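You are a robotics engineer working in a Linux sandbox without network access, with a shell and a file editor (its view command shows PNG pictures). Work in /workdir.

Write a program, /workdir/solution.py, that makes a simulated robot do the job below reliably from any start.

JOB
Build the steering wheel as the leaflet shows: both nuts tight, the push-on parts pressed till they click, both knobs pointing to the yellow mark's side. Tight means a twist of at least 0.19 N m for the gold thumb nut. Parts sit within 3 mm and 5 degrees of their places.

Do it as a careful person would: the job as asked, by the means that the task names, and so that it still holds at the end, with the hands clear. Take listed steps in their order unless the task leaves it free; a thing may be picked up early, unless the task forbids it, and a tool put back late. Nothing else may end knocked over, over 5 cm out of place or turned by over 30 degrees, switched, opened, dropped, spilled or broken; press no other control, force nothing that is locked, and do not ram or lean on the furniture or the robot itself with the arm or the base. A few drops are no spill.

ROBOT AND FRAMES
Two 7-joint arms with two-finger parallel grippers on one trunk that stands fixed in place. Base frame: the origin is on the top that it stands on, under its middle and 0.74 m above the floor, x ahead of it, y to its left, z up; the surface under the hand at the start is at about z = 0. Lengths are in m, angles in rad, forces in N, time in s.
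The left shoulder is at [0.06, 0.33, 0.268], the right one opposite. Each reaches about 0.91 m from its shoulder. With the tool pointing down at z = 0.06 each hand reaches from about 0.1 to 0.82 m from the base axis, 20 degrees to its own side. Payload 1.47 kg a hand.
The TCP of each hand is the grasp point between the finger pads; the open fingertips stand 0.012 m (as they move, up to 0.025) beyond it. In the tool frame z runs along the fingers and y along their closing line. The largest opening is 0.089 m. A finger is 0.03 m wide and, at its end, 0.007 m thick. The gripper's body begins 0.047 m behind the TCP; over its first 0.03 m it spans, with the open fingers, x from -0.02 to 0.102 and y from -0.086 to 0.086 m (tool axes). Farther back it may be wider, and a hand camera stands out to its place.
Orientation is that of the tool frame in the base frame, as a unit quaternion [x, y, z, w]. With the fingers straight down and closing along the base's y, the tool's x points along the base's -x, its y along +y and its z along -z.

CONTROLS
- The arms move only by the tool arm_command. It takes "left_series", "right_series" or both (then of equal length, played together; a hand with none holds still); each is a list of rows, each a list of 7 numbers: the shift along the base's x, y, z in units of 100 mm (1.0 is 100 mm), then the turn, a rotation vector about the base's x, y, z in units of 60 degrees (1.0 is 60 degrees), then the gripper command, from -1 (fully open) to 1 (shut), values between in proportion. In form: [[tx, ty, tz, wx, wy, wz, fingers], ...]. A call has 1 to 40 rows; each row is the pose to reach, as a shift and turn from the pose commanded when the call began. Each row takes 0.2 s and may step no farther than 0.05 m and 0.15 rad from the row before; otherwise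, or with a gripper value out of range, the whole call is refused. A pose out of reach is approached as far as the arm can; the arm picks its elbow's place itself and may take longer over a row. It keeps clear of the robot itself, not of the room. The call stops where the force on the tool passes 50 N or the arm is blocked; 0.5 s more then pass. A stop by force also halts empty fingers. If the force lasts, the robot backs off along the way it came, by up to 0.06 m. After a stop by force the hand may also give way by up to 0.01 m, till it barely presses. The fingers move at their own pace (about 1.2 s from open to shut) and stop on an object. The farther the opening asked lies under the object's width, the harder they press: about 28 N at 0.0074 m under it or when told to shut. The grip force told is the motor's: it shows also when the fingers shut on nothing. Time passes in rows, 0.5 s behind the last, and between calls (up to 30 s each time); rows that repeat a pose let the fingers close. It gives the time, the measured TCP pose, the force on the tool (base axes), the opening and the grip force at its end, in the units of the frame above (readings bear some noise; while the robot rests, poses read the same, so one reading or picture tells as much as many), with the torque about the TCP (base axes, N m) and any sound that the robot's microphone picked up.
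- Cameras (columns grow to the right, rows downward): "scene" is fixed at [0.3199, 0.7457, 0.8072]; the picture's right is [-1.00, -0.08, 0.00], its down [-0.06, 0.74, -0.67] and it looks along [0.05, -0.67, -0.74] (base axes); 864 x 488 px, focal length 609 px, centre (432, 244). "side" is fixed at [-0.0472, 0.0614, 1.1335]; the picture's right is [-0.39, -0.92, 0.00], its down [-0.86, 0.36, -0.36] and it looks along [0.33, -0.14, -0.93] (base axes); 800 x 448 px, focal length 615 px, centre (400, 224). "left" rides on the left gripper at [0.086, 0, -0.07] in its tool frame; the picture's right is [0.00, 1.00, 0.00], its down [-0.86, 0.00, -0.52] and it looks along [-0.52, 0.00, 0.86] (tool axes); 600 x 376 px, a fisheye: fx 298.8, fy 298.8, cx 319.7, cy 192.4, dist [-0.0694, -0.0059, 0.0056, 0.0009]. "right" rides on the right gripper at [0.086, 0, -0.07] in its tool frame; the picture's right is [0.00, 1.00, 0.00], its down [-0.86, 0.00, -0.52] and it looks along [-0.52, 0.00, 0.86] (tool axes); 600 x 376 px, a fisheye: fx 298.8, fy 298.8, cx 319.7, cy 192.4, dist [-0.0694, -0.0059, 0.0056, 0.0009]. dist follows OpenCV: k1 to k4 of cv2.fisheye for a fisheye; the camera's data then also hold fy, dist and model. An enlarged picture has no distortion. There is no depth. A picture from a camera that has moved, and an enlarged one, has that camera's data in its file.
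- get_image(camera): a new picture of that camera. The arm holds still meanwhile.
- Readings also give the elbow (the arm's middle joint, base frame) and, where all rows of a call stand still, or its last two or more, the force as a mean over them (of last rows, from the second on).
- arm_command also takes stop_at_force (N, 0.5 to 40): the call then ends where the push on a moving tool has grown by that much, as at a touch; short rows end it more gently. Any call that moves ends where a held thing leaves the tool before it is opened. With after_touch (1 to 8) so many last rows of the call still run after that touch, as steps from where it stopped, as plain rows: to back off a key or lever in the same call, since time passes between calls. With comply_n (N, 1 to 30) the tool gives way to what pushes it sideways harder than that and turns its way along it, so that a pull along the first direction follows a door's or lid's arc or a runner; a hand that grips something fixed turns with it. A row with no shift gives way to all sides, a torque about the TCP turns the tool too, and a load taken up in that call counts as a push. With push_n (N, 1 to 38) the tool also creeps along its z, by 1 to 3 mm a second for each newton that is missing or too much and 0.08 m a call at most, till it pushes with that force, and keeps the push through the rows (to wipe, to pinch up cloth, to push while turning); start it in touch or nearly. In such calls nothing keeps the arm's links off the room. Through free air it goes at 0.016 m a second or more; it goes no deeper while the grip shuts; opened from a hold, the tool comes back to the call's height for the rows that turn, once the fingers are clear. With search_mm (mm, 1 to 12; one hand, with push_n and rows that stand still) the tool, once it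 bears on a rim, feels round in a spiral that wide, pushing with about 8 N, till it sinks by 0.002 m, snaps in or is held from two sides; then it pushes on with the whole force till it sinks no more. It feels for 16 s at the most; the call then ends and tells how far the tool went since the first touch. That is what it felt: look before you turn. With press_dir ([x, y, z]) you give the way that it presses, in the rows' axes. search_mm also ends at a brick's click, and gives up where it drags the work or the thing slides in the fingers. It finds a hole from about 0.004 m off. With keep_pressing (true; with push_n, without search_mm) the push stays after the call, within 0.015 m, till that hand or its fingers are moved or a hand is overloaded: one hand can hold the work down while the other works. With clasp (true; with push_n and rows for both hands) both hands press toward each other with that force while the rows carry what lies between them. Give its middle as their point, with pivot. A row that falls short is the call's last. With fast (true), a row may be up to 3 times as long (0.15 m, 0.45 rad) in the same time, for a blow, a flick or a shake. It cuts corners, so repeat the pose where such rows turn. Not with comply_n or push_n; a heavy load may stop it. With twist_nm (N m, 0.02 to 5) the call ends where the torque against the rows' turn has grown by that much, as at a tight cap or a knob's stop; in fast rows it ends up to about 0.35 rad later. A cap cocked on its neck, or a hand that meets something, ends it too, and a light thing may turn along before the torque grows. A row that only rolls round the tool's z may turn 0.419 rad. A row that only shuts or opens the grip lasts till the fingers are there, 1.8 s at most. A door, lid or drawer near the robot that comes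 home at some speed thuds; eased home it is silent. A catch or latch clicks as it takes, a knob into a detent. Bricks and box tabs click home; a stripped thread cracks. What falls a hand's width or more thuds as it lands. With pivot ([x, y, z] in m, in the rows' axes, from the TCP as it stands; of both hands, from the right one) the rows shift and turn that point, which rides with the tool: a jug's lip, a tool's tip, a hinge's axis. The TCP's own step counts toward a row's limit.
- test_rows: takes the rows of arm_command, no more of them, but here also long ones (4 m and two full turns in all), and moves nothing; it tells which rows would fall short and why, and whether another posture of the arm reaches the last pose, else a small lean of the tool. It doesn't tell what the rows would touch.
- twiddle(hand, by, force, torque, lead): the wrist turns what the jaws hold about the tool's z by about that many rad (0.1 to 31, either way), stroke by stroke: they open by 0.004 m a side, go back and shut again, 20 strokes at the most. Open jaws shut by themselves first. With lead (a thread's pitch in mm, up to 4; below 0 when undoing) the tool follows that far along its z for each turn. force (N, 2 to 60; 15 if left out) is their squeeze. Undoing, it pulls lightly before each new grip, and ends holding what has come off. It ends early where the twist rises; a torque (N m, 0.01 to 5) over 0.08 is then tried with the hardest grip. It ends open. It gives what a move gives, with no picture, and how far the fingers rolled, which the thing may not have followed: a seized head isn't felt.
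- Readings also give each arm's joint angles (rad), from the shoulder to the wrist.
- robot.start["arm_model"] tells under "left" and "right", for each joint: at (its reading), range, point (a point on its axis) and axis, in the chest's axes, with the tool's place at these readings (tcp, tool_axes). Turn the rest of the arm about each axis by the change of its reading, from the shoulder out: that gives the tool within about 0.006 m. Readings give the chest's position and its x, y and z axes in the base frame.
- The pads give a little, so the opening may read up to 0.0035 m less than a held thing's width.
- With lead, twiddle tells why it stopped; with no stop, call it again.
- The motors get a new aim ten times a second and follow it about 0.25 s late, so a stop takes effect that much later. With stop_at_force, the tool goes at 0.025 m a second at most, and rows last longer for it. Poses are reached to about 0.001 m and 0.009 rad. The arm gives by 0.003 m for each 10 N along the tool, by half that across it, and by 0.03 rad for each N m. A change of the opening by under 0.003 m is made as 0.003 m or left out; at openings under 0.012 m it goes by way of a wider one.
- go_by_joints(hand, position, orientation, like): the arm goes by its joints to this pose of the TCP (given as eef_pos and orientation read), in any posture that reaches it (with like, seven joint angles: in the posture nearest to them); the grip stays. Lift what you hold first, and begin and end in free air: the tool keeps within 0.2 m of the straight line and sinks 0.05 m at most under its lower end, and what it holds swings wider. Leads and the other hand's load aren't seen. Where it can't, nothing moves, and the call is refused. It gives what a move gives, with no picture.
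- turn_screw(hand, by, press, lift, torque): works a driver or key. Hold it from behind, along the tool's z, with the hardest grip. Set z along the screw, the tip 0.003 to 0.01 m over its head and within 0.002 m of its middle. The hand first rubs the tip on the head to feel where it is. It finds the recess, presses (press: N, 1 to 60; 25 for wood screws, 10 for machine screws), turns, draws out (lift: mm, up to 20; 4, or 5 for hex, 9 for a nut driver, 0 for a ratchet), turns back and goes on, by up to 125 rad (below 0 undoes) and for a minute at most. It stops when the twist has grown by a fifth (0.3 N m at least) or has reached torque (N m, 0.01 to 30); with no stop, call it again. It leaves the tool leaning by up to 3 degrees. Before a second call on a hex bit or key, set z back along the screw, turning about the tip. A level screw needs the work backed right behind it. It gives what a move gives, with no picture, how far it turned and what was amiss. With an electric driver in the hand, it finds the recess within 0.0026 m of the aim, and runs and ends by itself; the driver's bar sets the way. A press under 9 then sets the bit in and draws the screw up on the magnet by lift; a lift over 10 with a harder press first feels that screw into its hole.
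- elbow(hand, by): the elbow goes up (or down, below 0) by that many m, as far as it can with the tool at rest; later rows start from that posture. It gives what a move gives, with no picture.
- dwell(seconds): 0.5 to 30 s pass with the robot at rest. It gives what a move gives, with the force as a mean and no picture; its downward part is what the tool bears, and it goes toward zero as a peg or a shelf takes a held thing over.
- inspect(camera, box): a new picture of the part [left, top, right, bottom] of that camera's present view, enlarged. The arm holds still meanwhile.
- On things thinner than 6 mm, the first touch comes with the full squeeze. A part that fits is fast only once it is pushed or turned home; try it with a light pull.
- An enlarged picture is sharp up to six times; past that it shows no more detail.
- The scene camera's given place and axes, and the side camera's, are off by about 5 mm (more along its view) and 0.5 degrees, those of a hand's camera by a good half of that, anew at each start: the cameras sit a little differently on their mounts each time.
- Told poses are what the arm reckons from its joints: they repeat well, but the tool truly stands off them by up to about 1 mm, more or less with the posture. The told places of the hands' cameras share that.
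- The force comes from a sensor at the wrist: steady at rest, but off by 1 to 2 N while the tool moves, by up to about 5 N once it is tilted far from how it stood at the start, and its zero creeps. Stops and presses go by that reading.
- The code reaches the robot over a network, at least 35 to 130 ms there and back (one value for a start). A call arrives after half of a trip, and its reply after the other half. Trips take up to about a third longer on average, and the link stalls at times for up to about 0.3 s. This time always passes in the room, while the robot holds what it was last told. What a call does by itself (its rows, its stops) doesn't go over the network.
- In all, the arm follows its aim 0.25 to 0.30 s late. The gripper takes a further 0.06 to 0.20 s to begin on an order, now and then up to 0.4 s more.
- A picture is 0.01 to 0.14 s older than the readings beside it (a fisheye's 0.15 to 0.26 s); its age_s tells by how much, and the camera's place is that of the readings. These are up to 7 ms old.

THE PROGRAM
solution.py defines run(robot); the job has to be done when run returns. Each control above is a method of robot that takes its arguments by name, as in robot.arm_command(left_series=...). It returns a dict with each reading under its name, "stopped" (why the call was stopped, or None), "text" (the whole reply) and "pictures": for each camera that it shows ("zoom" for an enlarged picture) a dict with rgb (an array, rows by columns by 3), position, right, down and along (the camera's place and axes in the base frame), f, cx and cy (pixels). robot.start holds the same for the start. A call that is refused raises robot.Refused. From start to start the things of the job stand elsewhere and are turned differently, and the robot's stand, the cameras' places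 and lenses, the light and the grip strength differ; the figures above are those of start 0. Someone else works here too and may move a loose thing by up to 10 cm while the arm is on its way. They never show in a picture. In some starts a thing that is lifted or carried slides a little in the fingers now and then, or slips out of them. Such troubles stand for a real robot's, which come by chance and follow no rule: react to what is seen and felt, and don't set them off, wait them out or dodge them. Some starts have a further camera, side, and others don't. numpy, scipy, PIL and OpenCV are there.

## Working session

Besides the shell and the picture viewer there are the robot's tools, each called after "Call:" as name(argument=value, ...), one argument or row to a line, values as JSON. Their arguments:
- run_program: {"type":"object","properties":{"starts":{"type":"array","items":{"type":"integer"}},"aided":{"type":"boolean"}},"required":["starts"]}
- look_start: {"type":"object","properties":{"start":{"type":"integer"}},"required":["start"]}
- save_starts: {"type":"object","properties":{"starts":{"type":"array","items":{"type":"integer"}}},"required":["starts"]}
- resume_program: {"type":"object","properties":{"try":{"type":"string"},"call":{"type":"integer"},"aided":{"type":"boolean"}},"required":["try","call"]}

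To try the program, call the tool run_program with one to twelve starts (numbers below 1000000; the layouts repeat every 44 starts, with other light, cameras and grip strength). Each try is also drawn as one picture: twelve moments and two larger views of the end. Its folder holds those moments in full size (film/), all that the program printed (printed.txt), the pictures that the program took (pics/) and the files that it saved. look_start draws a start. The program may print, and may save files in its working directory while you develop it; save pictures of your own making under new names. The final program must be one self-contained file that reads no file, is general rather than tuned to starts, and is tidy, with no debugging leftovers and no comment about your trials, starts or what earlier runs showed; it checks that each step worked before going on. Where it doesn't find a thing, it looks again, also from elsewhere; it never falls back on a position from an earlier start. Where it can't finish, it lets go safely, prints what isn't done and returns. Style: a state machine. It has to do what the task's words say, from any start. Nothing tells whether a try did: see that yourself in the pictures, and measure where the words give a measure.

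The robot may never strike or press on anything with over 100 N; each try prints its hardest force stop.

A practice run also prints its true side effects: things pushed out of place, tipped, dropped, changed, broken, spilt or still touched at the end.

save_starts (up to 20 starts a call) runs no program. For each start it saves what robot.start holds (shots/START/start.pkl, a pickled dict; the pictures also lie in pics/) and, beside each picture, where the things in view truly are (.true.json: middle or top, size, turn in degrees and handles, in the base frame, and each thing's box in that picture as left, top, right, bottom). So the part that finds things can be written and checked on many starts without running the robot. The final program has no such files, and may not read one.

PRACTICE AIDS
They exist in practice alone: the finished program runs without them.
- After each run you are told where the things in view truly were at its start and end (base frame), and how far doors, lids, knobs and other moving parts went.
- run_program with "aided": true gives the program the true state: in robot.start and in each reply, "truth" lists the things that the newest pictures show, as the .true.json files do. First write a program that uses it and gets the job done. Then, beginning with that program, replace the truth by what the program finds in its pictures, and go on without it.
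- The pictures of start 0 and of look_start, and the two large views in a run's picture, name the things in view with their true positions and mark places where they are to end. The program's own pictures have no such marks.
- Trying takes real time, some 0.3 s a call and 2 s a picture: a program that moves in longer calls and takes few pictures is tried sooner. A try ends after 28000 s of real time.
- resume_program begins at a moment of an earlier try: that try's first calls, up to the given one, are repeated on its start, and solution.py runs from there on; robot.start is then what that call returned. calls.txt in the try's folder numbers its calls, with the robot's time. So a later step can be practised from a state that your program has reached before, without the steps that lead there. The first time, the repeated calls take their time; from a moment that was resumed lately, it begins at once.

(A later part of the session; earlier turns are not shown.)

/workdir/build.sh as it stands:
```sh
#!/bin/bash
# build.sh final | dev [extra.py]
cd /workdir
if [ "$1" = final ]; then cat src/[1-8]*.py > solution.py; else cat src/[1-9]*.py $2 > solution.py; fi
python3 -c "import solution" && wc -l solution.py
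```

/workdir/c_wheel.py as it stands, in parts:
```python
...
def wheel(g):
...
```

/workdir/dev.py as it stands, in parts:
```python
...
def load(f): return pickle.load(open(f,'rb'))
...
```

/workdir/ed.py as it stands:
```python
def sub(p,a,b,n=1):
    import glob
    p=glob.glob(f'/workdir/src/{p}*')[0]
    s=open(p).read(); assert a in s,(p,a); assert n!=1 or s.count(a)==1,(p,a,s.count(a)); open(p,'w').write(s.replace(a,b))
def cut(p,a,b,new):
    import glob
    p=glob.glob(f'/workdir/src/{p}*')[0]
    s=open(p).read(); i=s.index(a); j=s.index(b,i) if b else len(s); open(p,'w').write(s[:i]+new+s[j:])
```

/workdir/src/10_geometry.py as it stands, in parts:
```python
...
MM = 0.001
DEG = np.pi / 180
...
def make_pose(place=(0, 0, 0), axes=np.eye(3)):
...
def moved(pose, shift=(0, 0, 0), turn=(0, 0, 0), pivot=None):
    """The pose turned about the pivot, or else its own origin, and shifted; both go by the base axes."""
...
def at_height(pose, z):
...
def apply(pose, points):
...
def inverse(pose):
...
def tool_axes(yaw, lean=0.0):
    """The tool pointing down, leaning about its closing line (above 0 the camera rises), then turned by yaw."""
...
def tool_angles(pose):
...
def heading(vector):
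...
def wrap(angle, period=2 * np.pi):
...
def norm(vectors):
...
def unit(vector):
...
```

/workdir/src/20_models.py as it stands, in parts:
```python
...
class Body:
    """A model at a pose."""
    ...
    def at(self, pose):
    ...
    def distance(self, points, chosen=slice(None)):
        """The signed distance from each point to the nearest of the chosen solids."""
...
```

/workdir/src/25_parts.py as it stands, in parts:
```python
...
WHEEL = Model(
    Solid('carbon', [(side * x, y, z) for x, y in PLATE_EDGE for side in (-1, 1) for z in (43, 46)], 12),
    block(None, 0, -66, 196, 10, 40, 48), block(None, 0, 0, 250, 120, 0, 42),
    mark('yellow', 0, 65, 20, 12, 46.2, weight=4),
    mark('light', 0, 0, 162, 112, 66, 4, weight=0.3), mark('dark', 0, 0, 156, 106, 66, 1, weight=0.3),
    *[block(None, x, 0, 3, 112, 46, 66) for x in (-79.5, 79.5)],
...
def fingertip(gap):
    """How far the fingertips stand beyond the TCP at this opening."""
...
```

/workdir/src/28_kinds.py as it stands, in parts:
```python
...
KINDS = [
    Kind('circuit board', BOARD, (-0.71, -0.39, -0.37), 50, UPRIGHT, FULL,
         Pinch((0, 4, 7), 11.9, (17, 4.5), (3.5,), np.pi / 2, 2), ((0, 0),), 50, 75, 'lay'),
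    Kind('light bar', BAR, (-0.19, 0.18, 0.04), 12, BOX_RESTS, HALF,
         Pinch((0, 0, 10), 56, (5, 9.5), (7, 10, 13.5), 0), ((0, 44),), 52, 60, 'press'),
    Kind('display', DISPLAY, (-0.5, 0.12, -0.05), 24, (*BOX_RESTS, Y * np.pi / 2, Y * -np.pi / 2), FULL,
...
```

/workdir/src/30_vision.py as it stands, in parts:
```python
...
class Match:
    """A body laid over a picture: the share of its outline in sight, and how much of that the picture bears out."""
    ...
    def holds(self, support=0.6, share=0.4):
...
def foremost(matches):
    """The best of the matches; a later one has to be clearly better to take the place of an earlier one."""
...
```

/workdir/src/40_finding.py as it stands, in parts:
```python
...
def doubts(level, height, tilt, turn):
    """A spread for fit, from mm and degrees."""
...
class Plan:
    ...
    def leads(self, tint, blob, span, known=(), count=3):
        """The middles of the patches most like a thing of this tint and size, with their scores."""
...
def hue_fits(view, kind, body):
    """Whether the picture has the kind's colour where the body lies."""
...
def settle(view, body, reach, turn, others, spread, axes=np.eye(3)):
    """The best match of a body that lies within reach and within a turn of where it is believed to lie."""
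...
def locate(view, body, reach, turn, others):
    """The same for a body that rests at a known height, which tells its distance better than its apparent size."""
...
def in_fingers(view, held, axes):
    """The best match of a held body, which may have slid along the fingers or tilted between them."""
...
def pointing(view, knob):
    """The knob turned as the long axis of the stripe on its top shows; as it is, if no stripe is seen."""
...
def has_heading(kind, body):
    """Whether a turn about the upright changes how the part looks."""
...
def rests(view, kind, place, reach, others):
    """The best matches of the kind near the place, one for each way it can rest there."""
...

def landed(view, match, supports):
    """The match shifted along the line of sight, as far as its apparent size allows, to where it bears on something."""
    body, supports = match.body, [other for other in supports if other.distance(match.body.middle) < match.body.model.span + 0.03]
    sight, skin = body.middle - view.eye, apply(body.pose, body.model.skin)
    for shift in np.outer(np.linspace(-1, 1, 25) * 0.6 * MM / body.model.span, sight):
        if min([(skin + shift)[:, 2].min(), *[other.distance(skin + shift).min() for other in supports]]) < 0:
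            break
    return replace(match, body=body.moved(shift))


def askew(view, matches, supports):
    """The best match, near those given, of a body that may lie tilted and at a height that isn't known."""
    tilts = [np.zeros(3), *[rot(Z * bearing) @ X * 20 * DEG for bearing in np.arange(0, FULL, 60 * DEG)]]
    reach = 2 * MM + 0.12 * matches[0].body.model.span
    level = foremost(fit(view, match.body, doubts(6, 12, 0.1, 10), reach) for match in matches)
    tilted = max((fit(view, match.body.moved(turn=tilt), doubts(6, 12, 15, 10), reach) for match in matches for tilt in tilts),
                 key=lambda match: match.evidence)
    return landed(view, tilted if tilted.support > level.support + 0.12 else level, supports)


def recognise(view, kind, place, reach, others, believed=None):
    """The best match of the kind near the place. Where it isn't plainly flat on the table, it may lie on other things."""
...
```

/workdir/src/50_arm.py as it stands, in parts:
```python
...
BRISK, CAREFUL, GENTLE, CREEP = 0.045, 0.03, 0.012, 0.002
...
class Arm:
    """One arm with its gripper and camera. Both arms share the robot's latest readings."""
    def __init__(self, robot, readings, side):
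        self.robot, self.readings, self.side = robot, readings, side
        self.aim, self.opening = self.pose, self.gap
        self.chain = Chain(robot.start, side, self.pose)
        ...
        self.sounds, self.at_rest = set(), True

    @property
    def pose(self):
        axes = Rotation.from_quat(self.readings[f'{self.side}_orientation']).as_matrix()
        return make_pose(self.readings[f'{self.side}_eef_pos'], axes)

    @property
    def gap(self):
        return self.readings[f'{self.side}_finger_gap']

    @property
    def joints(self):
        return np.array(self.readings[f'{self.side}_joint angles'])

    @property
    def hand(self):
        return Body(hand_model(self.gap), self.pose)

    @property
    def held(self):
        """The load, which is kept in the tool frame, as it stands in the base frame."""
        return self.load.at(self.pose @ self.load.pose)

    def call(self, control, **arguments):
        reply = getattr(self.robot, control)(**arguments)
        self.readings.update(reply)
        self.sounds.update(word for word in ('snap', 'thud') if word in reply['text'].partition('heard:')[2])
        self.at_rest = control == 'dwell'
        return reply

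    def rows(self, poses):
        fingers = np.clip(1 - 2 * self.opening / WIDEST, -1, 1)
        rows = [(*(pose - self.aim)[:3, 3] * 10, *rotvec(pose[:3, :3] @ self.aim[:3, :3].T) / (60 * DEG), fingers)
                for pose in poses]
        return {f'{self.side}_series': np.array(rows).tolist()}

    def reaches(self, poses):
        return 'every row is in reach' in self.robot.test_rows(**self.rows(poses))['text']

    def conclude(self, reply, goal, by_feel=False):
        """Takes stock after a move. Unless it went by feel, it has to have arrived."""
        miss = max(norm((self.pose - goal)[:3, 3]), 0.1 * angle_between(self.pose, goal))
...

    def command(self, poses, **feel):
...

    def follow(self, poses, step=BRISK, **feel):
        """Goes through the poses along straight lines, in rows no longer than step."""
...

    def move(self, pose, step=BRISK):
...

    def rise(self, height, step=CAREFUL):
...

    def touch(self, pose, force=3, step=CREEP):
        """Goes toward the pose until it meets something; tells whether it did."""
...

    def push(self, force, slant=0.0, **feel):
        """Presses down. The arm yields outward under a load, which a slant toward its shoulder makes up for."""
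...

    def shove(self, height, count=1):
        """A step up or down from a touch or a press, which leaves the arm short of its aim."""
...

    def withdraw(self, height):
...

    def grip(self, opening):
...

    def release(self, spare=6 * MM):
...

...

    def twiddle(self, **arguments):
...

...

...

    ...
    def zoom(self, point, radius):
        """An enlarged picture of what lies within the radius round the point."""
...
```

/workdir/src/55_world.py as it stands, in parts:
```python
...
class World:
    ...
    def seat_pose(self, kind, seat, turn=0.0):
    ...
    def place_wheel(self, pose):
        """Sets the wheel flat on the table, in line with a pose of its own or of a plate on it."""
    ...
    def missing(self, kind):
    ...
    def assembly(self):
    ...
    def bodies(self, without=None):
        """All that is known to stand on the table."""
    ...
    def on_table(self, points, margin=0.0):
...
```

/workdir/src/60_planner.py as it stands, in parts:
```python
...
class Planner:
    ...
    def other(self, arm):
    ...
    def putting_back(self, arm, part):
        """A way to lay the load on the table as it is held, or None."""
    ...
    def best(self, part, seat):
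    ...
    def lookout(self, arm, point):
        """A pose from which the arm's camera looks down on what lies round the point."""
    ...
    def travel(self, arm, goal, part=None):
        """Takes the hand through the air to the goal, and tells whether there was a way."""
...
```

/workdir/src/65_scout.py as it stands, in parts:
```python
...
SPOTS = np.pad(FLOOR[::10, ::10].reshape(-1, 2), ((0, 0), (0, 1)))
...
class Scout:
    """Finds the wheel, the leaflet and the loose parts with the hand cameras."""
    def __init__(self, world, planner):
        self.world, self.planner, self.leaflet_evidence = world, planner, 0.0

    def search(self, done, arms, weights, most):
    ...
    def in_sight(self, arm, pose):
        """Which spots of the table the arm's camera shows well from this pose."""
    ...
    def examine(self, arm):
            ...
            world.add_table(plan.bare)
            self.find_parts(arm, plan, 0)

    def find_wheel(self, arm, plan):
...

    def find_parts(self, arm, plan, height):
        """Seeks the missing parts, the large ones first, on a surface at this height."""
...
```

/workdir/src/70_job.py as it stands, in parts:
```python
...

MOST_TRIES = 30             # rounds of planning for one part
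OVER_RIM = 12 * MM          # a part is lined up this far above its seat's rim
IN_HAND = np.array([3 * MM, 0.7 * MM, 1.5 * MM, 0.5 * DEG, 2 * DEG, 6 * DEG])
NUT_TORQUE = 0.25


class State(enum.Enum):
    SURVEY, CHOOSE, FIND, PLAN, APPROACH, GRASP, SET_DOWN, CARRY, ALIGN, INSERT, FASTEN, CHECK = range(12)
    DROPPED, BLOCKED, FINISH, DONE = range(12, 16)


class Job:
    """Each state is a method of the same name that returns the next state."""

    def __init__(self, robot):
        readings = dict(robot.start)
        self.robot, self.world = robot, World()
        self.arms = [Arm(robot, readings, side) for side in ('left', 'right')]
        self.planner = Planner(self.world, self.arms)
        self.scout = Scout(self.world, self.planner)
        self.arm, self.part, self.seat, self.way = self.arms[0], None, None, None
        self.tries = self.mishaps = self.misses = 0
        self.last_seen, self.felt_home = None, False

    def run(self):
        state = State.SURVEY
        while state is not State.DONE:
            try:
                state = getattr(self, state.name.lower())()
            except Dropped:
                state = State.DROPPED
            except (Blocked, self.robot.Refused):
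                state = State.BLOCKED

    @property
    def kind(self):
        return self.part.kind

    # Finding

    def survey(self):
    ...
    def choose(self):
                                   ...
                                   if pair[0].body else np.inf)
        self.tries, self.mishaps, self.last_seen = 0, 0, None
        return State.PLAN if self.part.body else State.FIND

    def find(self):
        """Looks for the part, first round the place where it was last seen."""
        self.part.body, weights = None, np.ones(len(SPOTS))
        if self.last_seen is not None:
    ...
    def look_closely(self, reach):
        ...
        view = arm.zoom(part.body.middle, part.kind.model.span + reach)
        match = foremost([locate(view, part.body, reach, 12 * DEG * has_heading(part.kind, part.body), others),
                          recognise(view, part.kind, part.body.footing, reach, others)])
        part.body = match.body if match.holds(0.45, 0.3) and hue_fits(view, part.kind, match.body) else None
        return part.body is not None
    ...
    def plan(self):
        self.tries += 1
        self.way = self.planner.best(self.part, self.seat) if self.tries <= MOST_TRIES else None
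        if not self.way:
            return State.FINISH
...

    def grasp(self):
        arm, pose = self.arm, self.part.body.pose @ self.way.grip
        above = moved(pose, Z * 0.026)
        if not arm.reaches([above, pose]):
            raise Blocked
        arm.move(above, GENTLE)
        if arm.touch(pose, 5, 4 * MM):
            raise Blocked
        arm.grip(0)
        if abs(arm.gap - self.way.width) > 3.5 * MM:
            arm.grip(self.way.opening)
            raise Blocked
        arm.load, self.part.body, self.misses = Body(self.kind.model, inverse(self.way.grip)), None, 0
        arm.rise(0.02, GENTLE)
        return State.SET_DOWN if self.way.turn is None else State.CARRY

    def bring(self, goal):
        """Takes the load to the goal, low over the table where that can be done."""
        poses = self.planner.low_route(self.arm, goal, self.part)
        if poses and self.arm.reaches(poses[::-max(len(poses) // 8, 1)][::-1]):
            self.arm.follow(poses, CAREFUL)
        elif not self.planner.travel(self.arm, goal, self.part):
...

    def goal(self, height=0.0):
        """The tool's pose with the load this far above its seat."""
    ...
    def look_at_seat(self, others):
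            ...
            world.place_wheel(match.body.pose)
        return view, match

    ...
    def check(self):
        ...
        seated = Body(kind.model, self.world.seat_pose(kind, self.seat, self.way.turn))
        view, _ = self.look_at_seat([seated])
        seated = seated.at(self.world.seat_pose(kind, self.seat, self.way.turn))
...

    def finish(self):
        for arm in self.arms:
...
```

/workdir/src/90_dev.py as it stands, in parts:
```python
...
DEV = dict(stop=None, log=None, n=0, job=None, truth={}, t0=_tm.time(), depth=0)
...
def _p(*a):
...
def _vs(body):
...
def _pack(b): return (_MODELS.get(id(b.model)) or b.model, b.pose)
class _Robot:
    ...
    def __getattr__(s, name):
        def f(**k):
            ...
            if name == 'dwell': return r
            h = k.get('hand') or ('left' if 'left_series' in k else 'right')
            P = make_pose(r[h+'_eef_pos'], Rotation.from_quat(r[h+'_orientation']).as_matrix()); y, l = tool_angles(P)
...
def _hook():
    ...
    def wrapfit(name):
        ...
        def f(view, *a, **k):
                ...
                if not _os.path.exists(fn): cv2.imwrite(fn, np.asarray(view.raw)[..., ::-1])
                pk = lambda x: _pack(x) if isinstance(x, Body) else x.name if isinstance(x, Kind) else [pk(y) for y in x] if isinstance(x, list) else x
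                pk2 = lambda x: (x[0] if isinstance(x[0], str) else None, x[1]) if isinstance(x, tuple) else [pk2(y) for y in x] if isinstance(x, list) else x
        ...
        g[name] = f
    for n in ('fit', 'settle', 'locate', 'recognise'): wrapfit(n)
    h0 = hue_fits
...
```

```bash
cd /workdir && python3 - <<'E'
from ed import *
cut('40',"def landed(","def askew(",'''def landed(view, match, supports):
    """The match shifted along the line of sight to where it bears on something; void if its apparent size forbids that."""
    body = match.body
    supports = [other for other in supports if other.distance(body.middle) < body.model.span + 0.03]
    sight, skin = body.middle - view.eye, apply(body.pose, body.model.skin)
    for shift in np.outer(np.linspace(-1, 1, 41) * (0.015 + 0.6 * MM / body.model.span), sight):
        if min([(skin + shift)[:, 2].min(), *[other.distance(skin + shift).min() for other in supports]]) < 0:
            return replace(match, body=body.moved(shift)) if (skin + shift)[:, 2].min() > -3 * MM else Match(body)
    return Match(body)


''')
sub('65',"self.world, self.planner, self.leaflet_evidence = world, planner, 0.0","self.world, self.planner, self.leaflet_evidence = world, planner, 0.0\n        self.lost = None            # the kind of a part that has gone astray; it may lie anyhow, also on the wheel")
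sub('65',"""            self.find_parts(arm, plan, 0)
""","""            self.find_parts(arm, plan)
            if self.lost and world.missing(self.lost) and self.in_sight(arm, arm.pose)[norm(SPOTS - world.wheel.middle) < 0.06].all():
                self.find_on_wheel(arm, self.lost)
""")
cut('65',"    def find_parts(",None,'''    def find_parts(self, arm, plan):
        """Seeks the missing parts on the table, the large ones first."""
        world = self.world
        for kind in sorted(KINDS, key=lambda kind: -kind.model.span):
            known = [part.body for part in world.parts if part.body] + world.assembly()[1:]
            span, reach = kind.model.span, max(0.7 * kind.model.span, 0.018)
            known = [body for body in known if kind is not self.lost or body.model.span < 2 * span]
            for _, place in plan.leads(kind.tint, kind.blob * MM, span, known) if world.missing(kind) else ():
                if world.missing(kind) and world.on_table(place, 0.01):
                    view = arm.zoom(place, span + reach)
                    sought = (view, kind, place * (1, 1, 0), reach, world.bodies())
                    self.take_note(view, kind, recognise(*sought) if kind is self.lost else foremost(rests(*sought)))

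    def find_on_wheel(self, arm, kind):
        """Seeks a part that has fallen on the wheel, patch by patch."""
        world, reach = self.world, max(0.7 * kind.model.span, 0.025)
        view = arm.zoom(apply(world.wheel.pose, Z * 0.06), WHEEL.span + 0.02)
        across, along = (np.linspace(-half, half, int(1.4 * half / reach) + 2) for half in (0.13, 0.07))
        patches = [[match for match in rests(view, kind, place, reach, []) if hue_fits(view, kind, match.body)]
                   for place in apply(world.wheel.pose, list(itertools.product(across, along, [0.06])))]
        patches = sorted(filter(None, patches), key=lambda matches: -foremost(matches).evidence)[:8]
        for match in sorted([askew(view, matches, world.bodies()) for matches in patches], key=lambda match: -match.evidence):
            self.take_note(view, kind, match)

    def take_note(self, view, kind, match):
        """Notes a missing part, if the match is sound, lies clear of all that is known and fits no like part better."""
        world, body = self.world, match.body
        if not (world.missing(kind) and match.holds(0.6, 0.55) and hue_fits(view, kind, body)):
            return
        if min(other.distance(body.middle) for other in world.bodies() if other is not world.leaflet) < -1 * MM:
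            return
        rivals = [rival for rival in KINDS if rival is not kind and 0.7 < rival.model.span / kind.model.span < 1.4
                  and hue_fits(view, rival, body)]
        if all(foremost(rests(view, rival, body.footing, 5 * MM, world.bodies())).evidence < match.evidence for rival in rivals):
            world.missing(kind)[0].body = body


''')
cut('70',"MOST_TRIES","    # Finding",'''MOST_TRIES = 30             # rounds of planning for one part
OVER_RIM = 12 * MM          # a part is lined up this far above its seat's rim
NUT_TORQUE = 0.25
NUT_RUN = 22                # a nut that is tight after fewer rad than this has jammed on its way


class State(enum.Enum):
    SURVEY, CHOOSE, FIND, PLAN, APPROACH, GRASP, SET_DOWN, CARRY, ALIGN, INSERT, FASTEN, CHECK, PRESS, TURN = range(14)
    DROPPED, BLOCKED, FINISH, DONE = range(14, 18)


class Job:
    """Each state is a method of the same name that returns the next state."""

    def __init__(self, robot):
        readings = dict(robot.start)
        self.robot, self.world = robot, World()
        self.arms = [Arm(robot, readings, side) for side in ('left', 'right')]
        self.planner = Planner(self.world, self.arms)
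        self.scout = Scout(self.world, self.planner)
        self.arm, self.part, self.seat, self.way = self.arms[0], None, None, None
        self.visits = collections.Counter()         # of each state, for the present part
        self.last_seen, self.felt_home, self.skew = None, False, 0.0

    def run(self):
        state = State.SURVEY
        while state is not State.DONE:
            self.visits[state] += 1
            try:
                state = getattr(self, state.name.lower())()
            except Dropped:
                state = State.DROPPED
            except (Blocked, self.robot.Refused):
                state = State.BLOCKED

    @property
    def kind(self):
        return self.part.kind

''')
sub('70',"        self.tries, self.mishaps, self.last_seen = 0, 0, None\n","        self.visits.clear()\n        self.last_seen = None\n")
sub('70',"self.part.body, weights = None, np.ones(len(SPOTS))","self.part.body, self.scout.lost, weights = None, self.kind, np.ones(len(SPOTS))")
sub('70',"""        match = foremost([locate(view, part.body, reach, 12 * DEG * has_heading(part.kind, part.body), others),
                          recognise(view, part.kind, part.body.footing, reach, others)])
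""","""        match = recognise(view, part.kind, part.body.footing, reach, others, part.body)
""")
sub('70',"""        self.tries += 1
        self.way = self.planner.best(self.part, self.seat) if self.tries <= MOST_TRIES else None
""","""        self.way = self.planner.best(self.part, self.seat) if self.visits[State.PLAN] <= MOST_TRIES else None
""")
cut('70',"    def grasp(self)","    def bring(",'''    def grasp(self):
        """Comes down on the part in the plane of the pads, and shuts the fingers."""
        arm, pose = self.arm, self.part.body.pose @ self.way.grip
        upward = unit(Z - pose[:3, 1] * pose[2, 1])
        if not arm.reaches([moved(pose, upward * 0.026), pose]):
            raise Blocked
        arm.move(moved(pose, upward * 0.026), GENTLE)
        if arm.touch(pose, 5, 4 * MM):
            arm.move(moved(arm.aim, upward * 1.5 * MM))
            if norm((arm.aim - pose)[:3, 3]) > 5 * MM:
                raise Blocked
        arm.grip(0)
        if abs(arm.gap - self.way.width) > 3.5 * MM:
            arm.grip(self.way.opening)
            raise Blocked
        arm.load, self.part.body = Body(self.kind.model, inverse(self.way.grip)), None
        self.visits[State.INSERT] = 0
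        arm.rise(0.02, GENTLE)
        return State.SET_DOWN if self.way.turn is None else State.CARRY

''')
cut('70',"    def goal(self","    def finish(",'''    @property
    def seated(self):
        return Body(self.kind.model, self.world.seat_pose(self.kind, self.seat, self.way.turn))

    def goal(self, height=0.0):
        """The tool's pose with the load this far above its seat."""
        return moved(self.seated.pose @ inverse(self.arm.load.pose), Z * height)

    def height_left(self):
        return self.arm.pose[2, 3] - self.goal()[2, 3]

    def over_rim(self):
        return self.goal((self.kind.rim - self.kind.foot) * MM + OVER_RIM)

    def carry(self):
        self.bring(self.over_rim())
        return State.ALIGN

    def look_at_seat(self, hider):
        """A picture of the seat, by which the wheel's place is set right, and whether the wheel was made out in it."""
        world = self.world
        view = self.arm.zoom(self.seated.pose[:3, 3], self.kind.model.span + 0.05)
        carrier, inside = world.carrier(self.kind)
        match = settle(view, carrier, 6 * MM, 3 * DEG, [*inside, hider], doubts(4, 1, 0.2, 2))
        if match.holds(0.45, 0.08):
            world.place_wheel(match.body.pose)
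        return view, match.holds(0.45, 0.08)

    def align(self):
        """Measures the part in the fingers and its seat in one picture, and moves until they are in line."""
        arm = self.arm
        for _ in range(4):
            view, _ = self.look_at_seat(arm.held)
            match = in_fingers(view, arm.held, arm.pose[:3, :3])
            if match.holds(0.45, 0.15):
                held = pointing(view, match.body) if self.kind.pointer else match.body
                arm.load = held.at(inverse(arm.pose) @ held.pose)
            elif self.visits[State.BLOCKED] < 2:
                raise Blocked
            corners = apply(arm.load.pose, self.kind.model.corners)
            error = norm((apply(self.over_rim(), corners) - apply(arm.pose, corners))[:, :2]).max()
            arm.move(self.over_rim(), GENTLE)
            if error < 2.5 * MM:
                break
        return State.INSERT

    def insert(self):
        """Lowers the part until it bears, and feels for the hole if it stands on the rim."""
        arm, fastening = self.arm, self.kind.fastening
        arm.sounds.clear()
        arm.touch(self.goal(-3 * MM))
        if self.height_left() < {'lay': 2.5, 'press': 3.5, 'screw': 0}[fastening] * MM:
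            return State.FASTEN
        found = arm.push(8 if fastening == 'press' else 5, search_mm=3)['stopped']
        if found and fastening == 'lay':
            arm.touch(self.goal(-3 * MM))
        if found and self.height_left() < {'lay': 3, 'press': 7, 'screw': 7}[fastening] * MM:
            return State.FASTEN
        arm.withdraw(self.over_rim()[2, 3] - arm.pose[2, 3])
        if self.visits[State.INSERT] > 2:
            raise Blocked
        return State.ALIGN

    def fasten(self):
        """Lets go of a part that only has to lie; presses a push-on part till it clicks, and screws a nut tight."""
        arm, self.felt_home = self.arm, True
        if self.kind.fastening == 'press':
            self.felt_home = self.clicks((16, 24))
        if self.kind.fastening == 'screw':
            self.felt_home = self.screw()
        self.let_go()
        return State.CHECK

    def let_go(self):
        self.arm.release(5 * MM)
        self.arm.withdraw(0.04)

    def clicks(self, forces, slant=0.0):
        for force in forces:
            if 'snap' not in self.arm.sounds:
                self.arm.push(force, slant)
        return 'snap' in self.arm.sounds

    def screw(self):
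        """Runs the nut down its stud and tells whether it got tight at the foot. One that has jammed is undone."""
        arm, rolled = self.arm, 0.0
        for _ in range(4):
            reply = arm.twiddle(by=31, force=15, torque=NUT_TORQUE, lead=1.0)
            rolled += abs(reply['fingers rolled'])
            if 'rose to the torque' in reply['text']:
                if rolled < NUT_RUN:
                    arm.twiddle(by=-rolled - 3, force=40, torque=2 * NUT_TORQUE, lead=-1.0)
                return rolled >= NUT_RUN
            if arm.gap < self.way.width:
                break
        return False

    def check(self):
        """Looks how the part sits. It is pressed or turned where that is missing, and taken again if it is off its seat."""
        kind, visits = self.kind, self.visits
        self.arm.grip(max(self.arm.opening, 0.05))
        view, _ = self.look_at_seat(self.seated)
        match = settle(view, self.seated, 5 * MM, 20 * DEG * (kind.period > 0), [], doubts(4, 3, 2, 6))
        body = pointing(view, match.body) if kind.pointer else match.body
        offset, self.last_seen = body.middle - self.seated.middle, body.middle
        self.skew = wrap(heading(body.pose[:3, 0]) - heading(self.seated.pose[:3, 0])) * kind.pointer
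        in_line = match.holds(0.45, 0.3) and norm(offset[:2]) < 3.5 * MM and body.tilt < (2.5 if kind.fastening == 'lay' else 7) * DEG
        if abs(self.skew) > 2.5 * DEG and (self.felt_home or in_line) and visits[State.TURN] < 5:
            return State.TURN
        if self.felt_home and (in_line or kind.fastening != 'lay' or visits[State.CHECK] > 2):
            self.part.seat = self.seat
            return State.CHOOSE
        if in_line and kind.fastening == 'press' and visits[State.PRESS] < visits[State.FASTEN]:
            return State.PRESS
        self.part.body = body if match.holds() else None
        return State.PLAN if self.part.body else State.FIND

    def press(self):
        """Presses the part with the tips of the shut fingers, harder than it can be pushed between them."""
        arm = self.arm
        top = self.seated.pose[:3, 3] + Z * (self.kind.model.high[2] + fingertip(0))
        top = make_pose(top, tool_axes(tool_angles(arm.aim)[0]))
        arm.grip(0)
        arm.move(moved(top, Z * 0.012), GENTLE)
        arm.touch(moved(top, Z * -0.004))
        if not self.clicks((30, 38), slant=0.22):
            arm.shove(-4 * MM, 3)
        self.felt_home = 'snap' in arm.sounds
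        arm.withdraw(0.03)
        return State.CHECK

    def turn(self):
        """Takes a knob by its sides again and turns it by what its pointer is off."""
        arm, pose = self.arm, self.seated.pose @ self.way.grip
        arm.grip(self.way.width + 7 * MM)
        arm.move(moved(pose, Z * 0.022), GENTLE)
        if not arm.touch(moved(pose, Z * 2 * MM), 5, 4 * MM):
            arm.grip(0)
            arm.follow([moved(arm.aim, turn=Z * -self.skew, pivot=self.seated.middle)], twist_nm=0.15)
        self.let_go()
        return State.CHECK

    # Mishaps and the end

    def dropped(self):
        arm = self.arm
        self.last_seen, arm.load = arm.held.middle, None
        arm.grip(0.05)
        self.planner.travel(arm, self.planner.lookout(arm, self.last_seen))
        return State.FIND

    def blocked(self):
        """Draws back. A load is put down again, and a grasp that has failed isn't preferred next time."""
        arm = self.arm
        if self.visits[State.BLOCKED] > MOST_TRIES or not self.part:
            return State.FINISH
        arm.follow([at_height(arm.aim, max(arm.aim[2, 3], np.clip(arm.aim[2, 3] + 0.03, 0.11, 0.16)))], CAREFUL, stop_at_force=20)
        if arm.load:
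            self.way = self.planner.putting_back(arm, self.part)
            return State.SET_DOWN if self.way else State.FINISH
        if not self.part.body:
            return State.CHECK if self.felt_home else State.FIND
        self.part.failed.append(self.part.body.pose @ self.way.grip)
        return State.PLAN

''')
sub('70',"        self.visits.clear()\n        self.last_seen = None\n","        self.visits.clear()\n        self.last_seen, self.felt_home = None, False\n")
sub('70',"        arm, self.felt_home = self.arm, True\n        if self.kind.fastening == 'press':","        self.felt_home = self.kind.fastening == 'lay'\n        if self.kind.fastening == 'press':")
sub('70',"        self.part.body = body if match.holds() else None\n","        self.part.body, self.felt_home = body if match.holds() else None, False\n")
sub('70',"""        \"\"\"A picture of the seat, by which the wheel's place is set right, and whether the wheel was made out in it.\"\"\"""","""        \"\"\"A picture of the seat, by which the wheel's place is set right. The hider is a body that covers some of it.\"\"\"""")
sub('70',"        return view, match.holds(0.45, 0.08)","        return view")
sub('70',"view, _ = self.look_at_seat","view = self.look_at_seat",2)
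sub('90',"for n in ('fit', 'settle', 'locate', 'recognise'): wrapfit(n)","""for n in ('fit', 'settle', 'locate', 'recognise', 'in_fingers', 'askew'): wrapfit(n)
    r0 = rests
    def rs(view, kind, *a):
        DEV['depth'] += 1
        try: ms = r0(view, kind, *a)
        finally: DEV['depth'] -= 1
        if DEV['depth'] == 0 and a[-1]:
            m = foremost(ms); _p(f"      rests #{view.call} sh{m.share:.2f} su{m.support:.2f} ev{m.evidence*1e3:.0f}", _vs(m.body))
        return ms
    g['rests'] = rs
    p0 = pointing
    def pt(view, knob):
        b = p0(view, knob); _p('      pointing', _vs(b)); return b
    g['pointing'] = pt
    n0 = Scout.take_note
    def tn(self, view, kind, match):
        k = len(self.world.missing(kind)); n0(self, view, kind, match)
        if len(self.world.missing(kind)) < k: _p('      NOTED', _vs(match.body))
    Scout.take_note = tn""")
sub('90',"pk = lambda x: _pack(x) if isinstance(x, Body) else","pk = lambda x: _pack(x.body) if isinstance(x, Match) else _pack(x) if isinstance(x, Body) else")
sub('90',"            h = k.get('hand') or","            if name == 'twiddle': _p('    keys', [a for a in r if not a.startswith(('left', 'right'))])\n            h = k.get('hand') or")
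E
./build.sh dev; grep -h "fingers rolled" -r runs/0*/printed.txt | head -3; grep -n "twiddle" e*.py | head; cat runs/025_start10/calls.txt | sed -n 229,233p | cut -c1-300
```

```text
2033 solution.py
229 319.4 s arm_command
230 330.5 s arm_command
231 392.4 s twiddle
232 461.9 s twiddle
233 463.0 s arm_command
```

```bash
cd /workdir && python3 - <<'E'
from ed import *
sub('70',"""        self.arm.release(5 * MM)
        self.arm.withdraw(0.04)
""","""        self.arm.load = None
        self.arm.grip(max(self.arm.opening, self.way.width + 5 * MM))
        self.arm.withdraw(0.04)
""")
sub('70',"""        arm.grip(self.way.width + 7 * MM)
""","""        arm.grip(self.way.width + 6 * MM)
""")
E
cat > x/e26.py <<'E'

MOST_TRIES = 10
_ORDER = ['face plate', 'orange knob', 'purple knob', 'hand grip', 'red cap', 'yellow cap', 'green cap', 'blue cap']
_DROP = {'yellow cap': 1, 'green cap': 1, 'blue cap': 1}
_RNG = np.random.default_rng()
def _stop(job, st):
    w = job.world
    if st is State.SURVEY:
        w.parts.sort(key=lambda p: _ORDER.index(p.kind.name) if p.kind.name in _ORDER else 99)
        job.arms[0].twiddle(by=0.1, force=15, torque=0.25, lead=1.0)
    if st is State.CHOOSE and next(p.kind.name for p in w.parts if not p.seat) not in _ORDER: return State.FINISH
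    if st is State.INSERT and job.kind.name == 'orange knob' and job.visits[st] == 1:
        job.arm.move(moved(job.arm.aim, turn=Z * 8 * DEG)); job.arm.load = job.arm.load.moved(turn=Z * 8 * DEG)
    if st is State.ALIGN and _DROP.get(job.kind.name, 0) > 0:
        _DROP[job.kind.name] -= 1; a = job.arm
        a.move(moved(a.aim, np.r_[_RNG.uniform(-.025, .025, 2), 0.008]))
        a.command([moved(a.aim, np.r_[_RNG.uniform(-.01, .01, 2), 0])]); a.opening = 0.04; a.command([a.aim]); _p('   FORCED DROP')
        return State.DROPPED
DEV['stop'] = _stop
E
./build.sh dev x/e26.py
```

```text
2053 solution.py
```

Call:
run_program(
  starts=[1,2,3,4],
  aided=true,
)

```text
start 1: the program ran to its end; ended at 568 s after 409 calls; force stops 0; side effects: none; picture: runs/026_start1/film.png
truly, at the start (base frame, m): green circuit board middle [0.227, 0.193, 0.006], turned 68.0 degrees; aluminium face plate middle [0.434, -0.313, 0.008], turned 103.0 degrees; dash display middle [0.455, 0.158, 0.01], turned -78.0 degrees; shift light bar middle [0.366, 0.254, 0.006], turned 172.0 degrees; gold thumb nut middle [0.364, 0.188, 0.008], turned -109.0 degrees; gold thumb nut middle [0.254, -0.176, 0.008], turned 161.0 degrees; orange knob middle [0.172, -0.263, 0.009], turned -6.0 degrees; purple knob middle [0.492, -0.007, 0.009], turned 22.0 degrees; red button cap middle [0.304, -0.237, 0.007], turned 123.0 degrees; yellow button cap middle [0.452, -0.465, 0.007], turned -147.0 degrees; green button cap middle [0.16, -0.144, 0.007], turned -32.0 degrees; blue button cap middle [0.312, -0.326, 0.007], turned 138.0 degrees; red hand grip middle [0.589, 0.355, 0.01], turned 149.0 degrees; red hand grip middle [0.569, -0.38, 0.01], turned 38.0 degrees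; carbon wheel plate middle [0.381, -0.07, 0.044], turned -90.0 degrees; leaflet middle [0.67, -0.061, 0.133], turned -90.0 degrees
truly, at the end (base frame, m): green circuit board middle [0.227, 0.193, 0.006], turned 68.0 degrees; aluminium face plate middle [0.378, -0.069, 0.074], turned -89.0 degrees; dash display middle [0.455, 0.158, 0.01], turned -78.0 degrees; shift light bar middle [0.366, 0.254, 0.006], turned 172.0 degrees; gold thumb nut middle [0.364, 0.188, 0.008], turned -109.0 degrees; gold thumb nut middle [0.254, -0.176, 0.008], turned 161.0 degrees; orange knob middle [0.345, -0.034, 0.08], turned -89.0 degrees; purple knob middle [0.345, -0.104, 0.08], turned -88.0 degrees; red button cap middle [0.413, -0.01, 0.078], turned 170.0 degrees; yellow button cap middle [0.4, -0.064, 0.055], turned 114.0 degrees; green button cap middle [0.16, -0.144, 0.007], turned -32.0 degrees; blue button cap middle [0.312, -0.326, 0.007], turned 138.0 degrees; red hand grip middle [0.378, 0.048, 0.056], turned 90.0 degrees; red hand grip middle [0.378, -0.188, 0.056], turned 90.0 degrees
Not mounted: yellow cap, green cap, blue cap, circuit board, light bar, display, thumb nut, thumb nut

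start 2: the program ran to its end; ended at 595 s after 431 calls; force stops 0; side effects: none; picture: runs/026_start2/film.png
truly, at the start (base frame, m): green circuit board middle [0.218, 0.244, 0.006], turned 95.0 degrees; aluminium face plate middle [0.431, -0.269, 0.008], turned -99.0 degrees; dash display middle [0.351, 0.187, 0.01], turned 120.0 degrees; shift light bar middle [0.635, 0.288, 0.006], turned 157.0 degrees; gold thumb nut middle [0.226, 0.128, 0.008], turned -175.0 degrees; gold thumb nut middle [0.2, -0.115, 0.008], turned -133.0 degrees; orange knob middle [0.257, -0.312, 0.009], turned -71.0 degrees; purple knob middle [0.456, 0.291, 0.009], turned 136.0 degrees; red button cap middle [0.135, -0.204, 0.007], turned 37.0 degrees; yellow button cap middle [0.185, 0.1, 0.007], turned 107.0 degrees; green button cap middle [0.284, -0.229, 0.007], turned 120.0 degrees; blue button cap middle [0.314, -0.339, 0.007], turned -92.0 degrees; red hand grip middle [0.501, 0.423, 0.01], turned -118.0 degrees; red hand grip middle [0.53, -0.391, 0.01], turned 0.0 degrees; carbon wheel plate middle [0.381, -0.02, 0.044], turned -90.0 degrees; leaflet middle [0.632, -0.081, 0.133], turned -94.0 degrees
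truly, at the end (base frame, m): green circuit board middle [0.218, 0.244, 0.006], turned 95.0 degrees; aluminium face plate middle [0.377, -0.02, 0.074], turned -88.0 degrees; dash display middle [0.351, 0.187, 0.01], turned 120.0 degrees; shift light bar middle [0.635, 0.288, 0.006], turned 157.0 degrees; gold thumb nut middle [0.226, 0.128, 0.008], turned -175.0 degrees; gold thumb nut middle [0.2, -0.115, 0.008], turned -133.0 degrees; orange knob middle [0.343, 0.014, 0.08], turned -86.0 degrees; purple knob middle [0.346, -0.056, 0.08], turned -87.0 degrees; red button cap middle [0.411, 0.04, 0.078], turned 68.0 degrees; yellow button cap middle [0.362, 0.034, 0.079], turned 100.0 degrees; green button cap middle [0.284, -0.229, 0.007], turned 120.0 degrees; blue button cap middle [0.314, -0.339, 0.007], turned -92.0 degrees; red hand grip middle [0.373, 0.098, 0.056], turned -88.0 degrees; red hand grip middle [0.383, -0.138, 0.056], turned 92.0 degrees
Not mounted: yellow cap, green cap, blue cap, circuit board, light bar, display, thumb nut, thumb nut

start 3: the program ran to its end; ended at 606 s after 459 calls; force stops 0; side effects: none; picture: runs/026_start3/film.png
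truly, at the start (base frame, m): green circuit board middle [0.376, 0.195, 0.006], turned 16.0 degrees; aluminium face plate middle [0.427, -0.375, 0.008], turned -105.0 degrees; dash display middle [0.535, 0.256, 0.01], turned -158.0 degrees; shift light bar middle [0.652, 0.241, 0.006], turned -107.0 degrees; gold thumb nut middle [0.192, -0.255, 0.008], turned -107.0 degrees; gold thumb nut middle [0.261, -0.162, 0.008], turned 77.0 degrees; orange knob middle [0.354, -0.248, 0.009], turned 114.0 degrees; purple knob middle [0.379, 0.375, 0.009], turned -80.0 degrees; red button cap middle [0.305, -0.318, 0.007], turned -30.0 degrees; yellow button cap middle [0.182, -0.188, 0.007], turned 59.0 degrees; green button cap middle [0.075, -0.423, 0.007], turned 1.0 degrees; blue button cap middle [0.308, -0.248, 0.007], turned -24.0 degrees; red hand grip middle [0.517, 0.133, 0.01], turned -21.0 degrees; red hand grip middle [0.583, -0.388, 0.01], turned 157.0 degrees; carbon wheel plate middle [0.381, -0.07, 0.044], turned -90.0 degrees; leaflet middle [0.681, -0.074, 0.133], turned -91.0 degrees
truly, at the end (base frame, m): green circuit board middle [0.376, 0.195, 0.006], turned 16.0 degrees; aluminium face plate middle [0.378, -0.069, 0.074], turned -92.0 degrees; dash display middle [0.535, 0.256, 0.01], turned -158.0 degrees; shift light bar middle [0.652, 0.241, 0.006], turned -107.0 degrees; gold thumb nut middle [0.192, -0.255, 0.008], turned -107.0 degrees; gold thumb nut middle [0.261, -0.162, 0.008], turned 77.0 degrees; orange knob middle [0.347, -0.033, 0.08], turned -85.0 degrees; purple knob middle [0.344, -0.103, 0.08], turned -93.0 degrees; red button cap middle [0.417, -0.013, 0.078], turned -22.0 degrees; yellow button cap middle [0.377, 0.022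, 0.05], turned 78.0 degrees; green button cap middle [0.075, -0.423, 0.007], turned 1.0 degrees; blue button cap middle [0.308, -0.248, 0.007], turned -24.0 degrees; red hand grip middle [0.383, 0.048, 0.056], turned -93.0 degrees; red hand grip middle [0.373, -0.188, 0.056], turned -93.0 degrees
Not mounted: yellow cap, green cap, blue cap, circuit board, light bar, display, thumb nut, thumb nut

start 4: the program ran to its end; ended at 523 s after 401 calls; force stops 0; side effects: none; picture: runs/026_start4/film.png
truly, at the start (base frame, m): green circuit board middle [0.231, 0.288, 0.006], turned 1.0 degrees; aluminium face plate middle [0.417, -0.524, 0.008], turned 152.0 degrees; dash display middle [0.404, 0.177, 0.01], turned -132.0 degrees; shift light bar middle [0.266, 0.153, 0.006], turned -166.0 degrees; gold thumb nut middle [0.139, -0.253, 0.008], turned 95.0 degrees; gold thumb nut middle [0.267, -0.314, 0.008], turned 66.0 degrees; orange knob middle [0.67, -0.416, 0.009], turned -110.0 degrees; purple knob middle [0.53, 0.342, 0.009], turned 23.0 degrees; red button cap middle [0.234, -0.174, 0.007], turned 77.0 degrees; yellow button cap middle [0.229, -0.136, 0.007], turned -109.0 degrees; green button cap middle [0.49, -0.186, 0.007], turned -11.0 degrees; blue button cap middle [0.484, -0.318, 0.007], turned 23.0 degrees; red hand grip middle [0.376, 0.432, 0.01], turned 78.0 degrees; red hand grip middle [0.433, -0.256, 0.01], turned 78.0 degrees; carbon wheel plate middle [0.331, -0.07, 0.044], turned -90.0 degrees; leaflet middle [0.633, -0.054, 0.133], turned -89.0 degrees
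truly, at the end (base frame, m): green circuit board middle [0.231, 0.288, 0.006], turned 1.0 degrees; aluminium face plate middle [0.327, -0.069, 0.074], turned -91.0 degrees; dash display middle [0.404, 0.177, 0.01], turned -132.0 degrees; shift light bar middle [0.266, 0.153, 0.006], turned -166.0 degrees; gold thumb nut middle [0.139, -0.253, 0.008], turned 95.0 degrees; gold thumb nut middle [0.267, -0.314, 0.008], turned 66.0 degrees; orange knob middle [0.295, -0.034, 0.08], turned -92.0 degrees; purple knob middle [0.293, -0.104, 0.08], turned -90.0 degrees; red button cap middle [0.364, -0.012, 0.078], turned 77.0 degrees; yellow button cap middle [0.323, -0.033, 0.076], turned -25.0 degrees; green button cap middle [0.49, -0.186, 0.007], turned -11.0 degrees; blue button cap middle [0.484, -0.318, 0.007], turned 23.0 degrees; red hand grip middle [0.33, 0.048, 0.056], turned 89.0 degrees; red hand grip middle [0.325, -0.188, 0.056], turned 89.0 degrees
Not mounted: yellow cap, green cap, blue cap, circuit board, light bar, display, thumb nut, thumb nut
```

```bash
cd /workdir; for s in 1 2 3 4; do echo "--- $s"; grep -E "^==" runs/026_start$s/log.txt | awk '{printf "%s%s ", $2, ($2=="CHOOSE"?"\n":"")}'; echo; grep -E "NOTED wheel|wheel \[" runs/026_start$s/log.txt | sed -n '1p;2p;$p' | cut -c1-160; done; grep -h -A1 keys runs/026_start1/log.txt | cut -c1-300
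```

```text
--- 1
SURVEY CHOOSE
 PLAN APPROACH GRASP CARRY ALIGN INSERT FASTEN CHECK CHOOSE
 PLAN APPROACH GRASP SET_DOWN PLAN APPROACH GRASP CARRY ALIGN INSERT FASTEN CHECK TURN CHECK PRESS CHECK CHOOSE
 PLAN APPROACH GRASP CARRY ALIGN INSERT FASTEN CHECK PRESS CHECK CHOOSE
 PLAN APPROACH PLAN APPROACH GRASP CARRY ALIGN INSERT FASTEN CHECK PRESS CHECK CHOOSE
 PLAN APPROACH GRASP CARRY ALIGN INSERT FASTEN CHECK PRESS CHECK CHOOSE
 PLAN APPROACH GRASP CARRY ALIGN INSERT ALIGN INSERT FASTEN CHECK CHOOSE
 PLAN APPROACH GRASP CARRY ALIGN DROPPED FIND FINISH 
      settle #8 sh1.00 su0.82 ev756 wheel [380.4 -69.5  44. ] y-90.0 t0.1 ERR [-0.6  0.5 -0. ] y-0.0 T0
      fit #9 sh1.00 su0.82 ev976 wheel [380.6 -69.7  44. ] y-90.0 t0.1 ERR [-0.4  0.3  0. ] y-0.0 T0
      settle #253 sh0.38 su0.90 ev573 wheel [381.6 -70.2  44.8] y-90.2 t0.1 ERR [ 0.6 -0.2  0.8] y-0.2 T0
--- 2
SURVEY CHOOSE
 PLAN APPROACH GRASP CARRY ALIGN INSERT FASTEN CHECK CHOOSE
 PLAN APPROACH GRASP SET_DOWN PLAN APPROACH GRASP CARRY ALIGN INSERT FASTEN CHECK TURN CHECK PRESS CHECK CHOOSE
 PLAN APPROACH GRASP CARRY ALIGN INSERT FASTEN CHECK TURN CHECK PRESS CHECK CHOOSE
 PLAN APPROACH GRASP CARRY ALIGN INSERT FASTEN CHECK PRESS CHECK CHOOSE
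 PLAN APPROACH GRASP CARRY ALIGN INSERT FASTEN CHECK PRESS CHECK CHOOSE
 PLAN APPROACH GRASP SET_DOWN PLAN APPROACH GRASP CARRY ALIGN INSERT FASTEN CHECK PRESS CHECK CHOOSE
 PLAN APPROACH GRASP CARRY ALIGN DROPPED FIND FINISH 
      settle #8 sh0.74 su0.32 ev-303 wheel [380.3   6.1  44. ] y-89.5 t0.0 ERR [-0.7 26.1  0. ] y0.5 T0
      settle #8 sh0.65 su0.08 ev-498 wheel [381.9 665.7  44. ] y1.0 t0.0 ERR [  0.9 685.7   0. ] y91.0 T0
      settle #261 sh0.40 su0.82 ev472 wheel [381.7 -21.5  47.5] y-89.9 t0.1 ERR [ 0.7 -1.5  3.5] y0.1 T0
--- 3
SURVEY CHOOSE
 PLAN APPROACH GRASP CARRY ALIGN INSERT FASTEN CHECK CHOOSE
 PLAN APPROACH GRASP CARRY ALIGN INSERT FASTEN CHECK TURN CHECK TURN CHECK TURN CHECK TURN CHECK TURN CHECK CHOOSE
 PLAN APPROACH GRASP CARRY ALIGN INSERT FASTEN CHECK TURN CHECK PRESS CHECK CHOOSE
 PLAN APPROACH GRASP CARRY ALIGN INSERT FASTEN CHECK CHOOSE
 PLAN APPROACH GRASP CARRY ALIGN INSERT FASTEN CHECK CHOOSE
 PLAN APPROACH FIND PLAN APPROACH GRASP SET_DOWN PLAN APPROACH GRASP CARRY ALIGN BLOCKED SET_DOWN PLAN APPROACH GRASP CARRY ALIGN INSERT FASTEN CHECK CHOOSE
 PLAN APPROACH GRASP SET_DOWN PLAN APPROACH GRASP CARRY ALIGN DROPPED FIND FINISH 
      settle #8 sh1.00 su0.84 ev905 wheel [377.5 -72.3  44. ] y-90.1 t0.1 ERR [-3.5 -2.3  0. ] y-0.1 T0
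      fit #9 sh1.00 su0.70 ev598 wheel [377.8 -72.5  44.1] y-90.2 t0.2 ERR [-3.2 -2.5  0.1] y-0.2 T0
      settle #251 sh0.37 su0.83 ev448 wheel [378.7 -70.6  42.7] y-93.1 t0.2 ERR [-2.3 -0.6 -1.3] y-0.1 T0
--- 4
SURVEY CHOOSE
 PLAN APPROACH FIND PLAN APPROACH GRASP CARRY ALIGN INSERT FASTEN CHECK CHOOSE
 PLAN APPROACH GRASP CARRY ALIGN INSERT FASTEN CHECK TURN CHECK PRESS CHECK CHOOSE
 PLAN APPROACH GRASP CARRY ALIGN INSERT FASTEN CHECK TURN CHECK TURN CHECK PRESS CHECK CHOOSE
 PLAN APPROACH GRASP CARRY ALIGN INSERT FASTEN CHECK CHOOSE
 PLAN APPROACH GRASP CARRY ALIGN INSERT FASTEN CHECK PRESS CHECK CHOOSE
 PLAN APPROACH FIND PLAN APPROACH GRASP CARRY ALIGN INSERT FASTEN CHECK CHOOSE
 PLAN APPROACH GRASP CARRY ALIGN DROPPED FIND FINISH 
      settle #8 sh1.00 su0.85 ev919 wheel [330.3 -69.9  44. ] y-90.0 t0.0 ERR [-0.7  0.1 -0. ] y-0.0 T0
      fit #9 sh1.00 su0.87 ev1156 wheel [330.3 -70.3  44. ] y-90.1 t0.1 ERR [-0.7 -0.3  0. ] y-0.1 T0
      settle #258 sh0.38 su0.91 ev574 wheel [330.8 -71.   44.3] y-91.0 t0.1 ERR [-0.2 -1.   0.3] y0.0 T0
    keys ['stopped', 'text', 'clock', 'chest position', 'chest axes', 'fingers rolled', 'strokes', 'truth', 'pictures']
    1 t3 twid0 l [414.5 204.9 294. ] y-0.2 l-0.0 g0.0 F[0.  0.1 0. ] q[ 0.7 -0.4 -0.3  2.2 -0.1  1.3 -2.7]  fingers rolled: 0.0 strokes: 0 stopped: the jaws are shut, and hold nothing
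```

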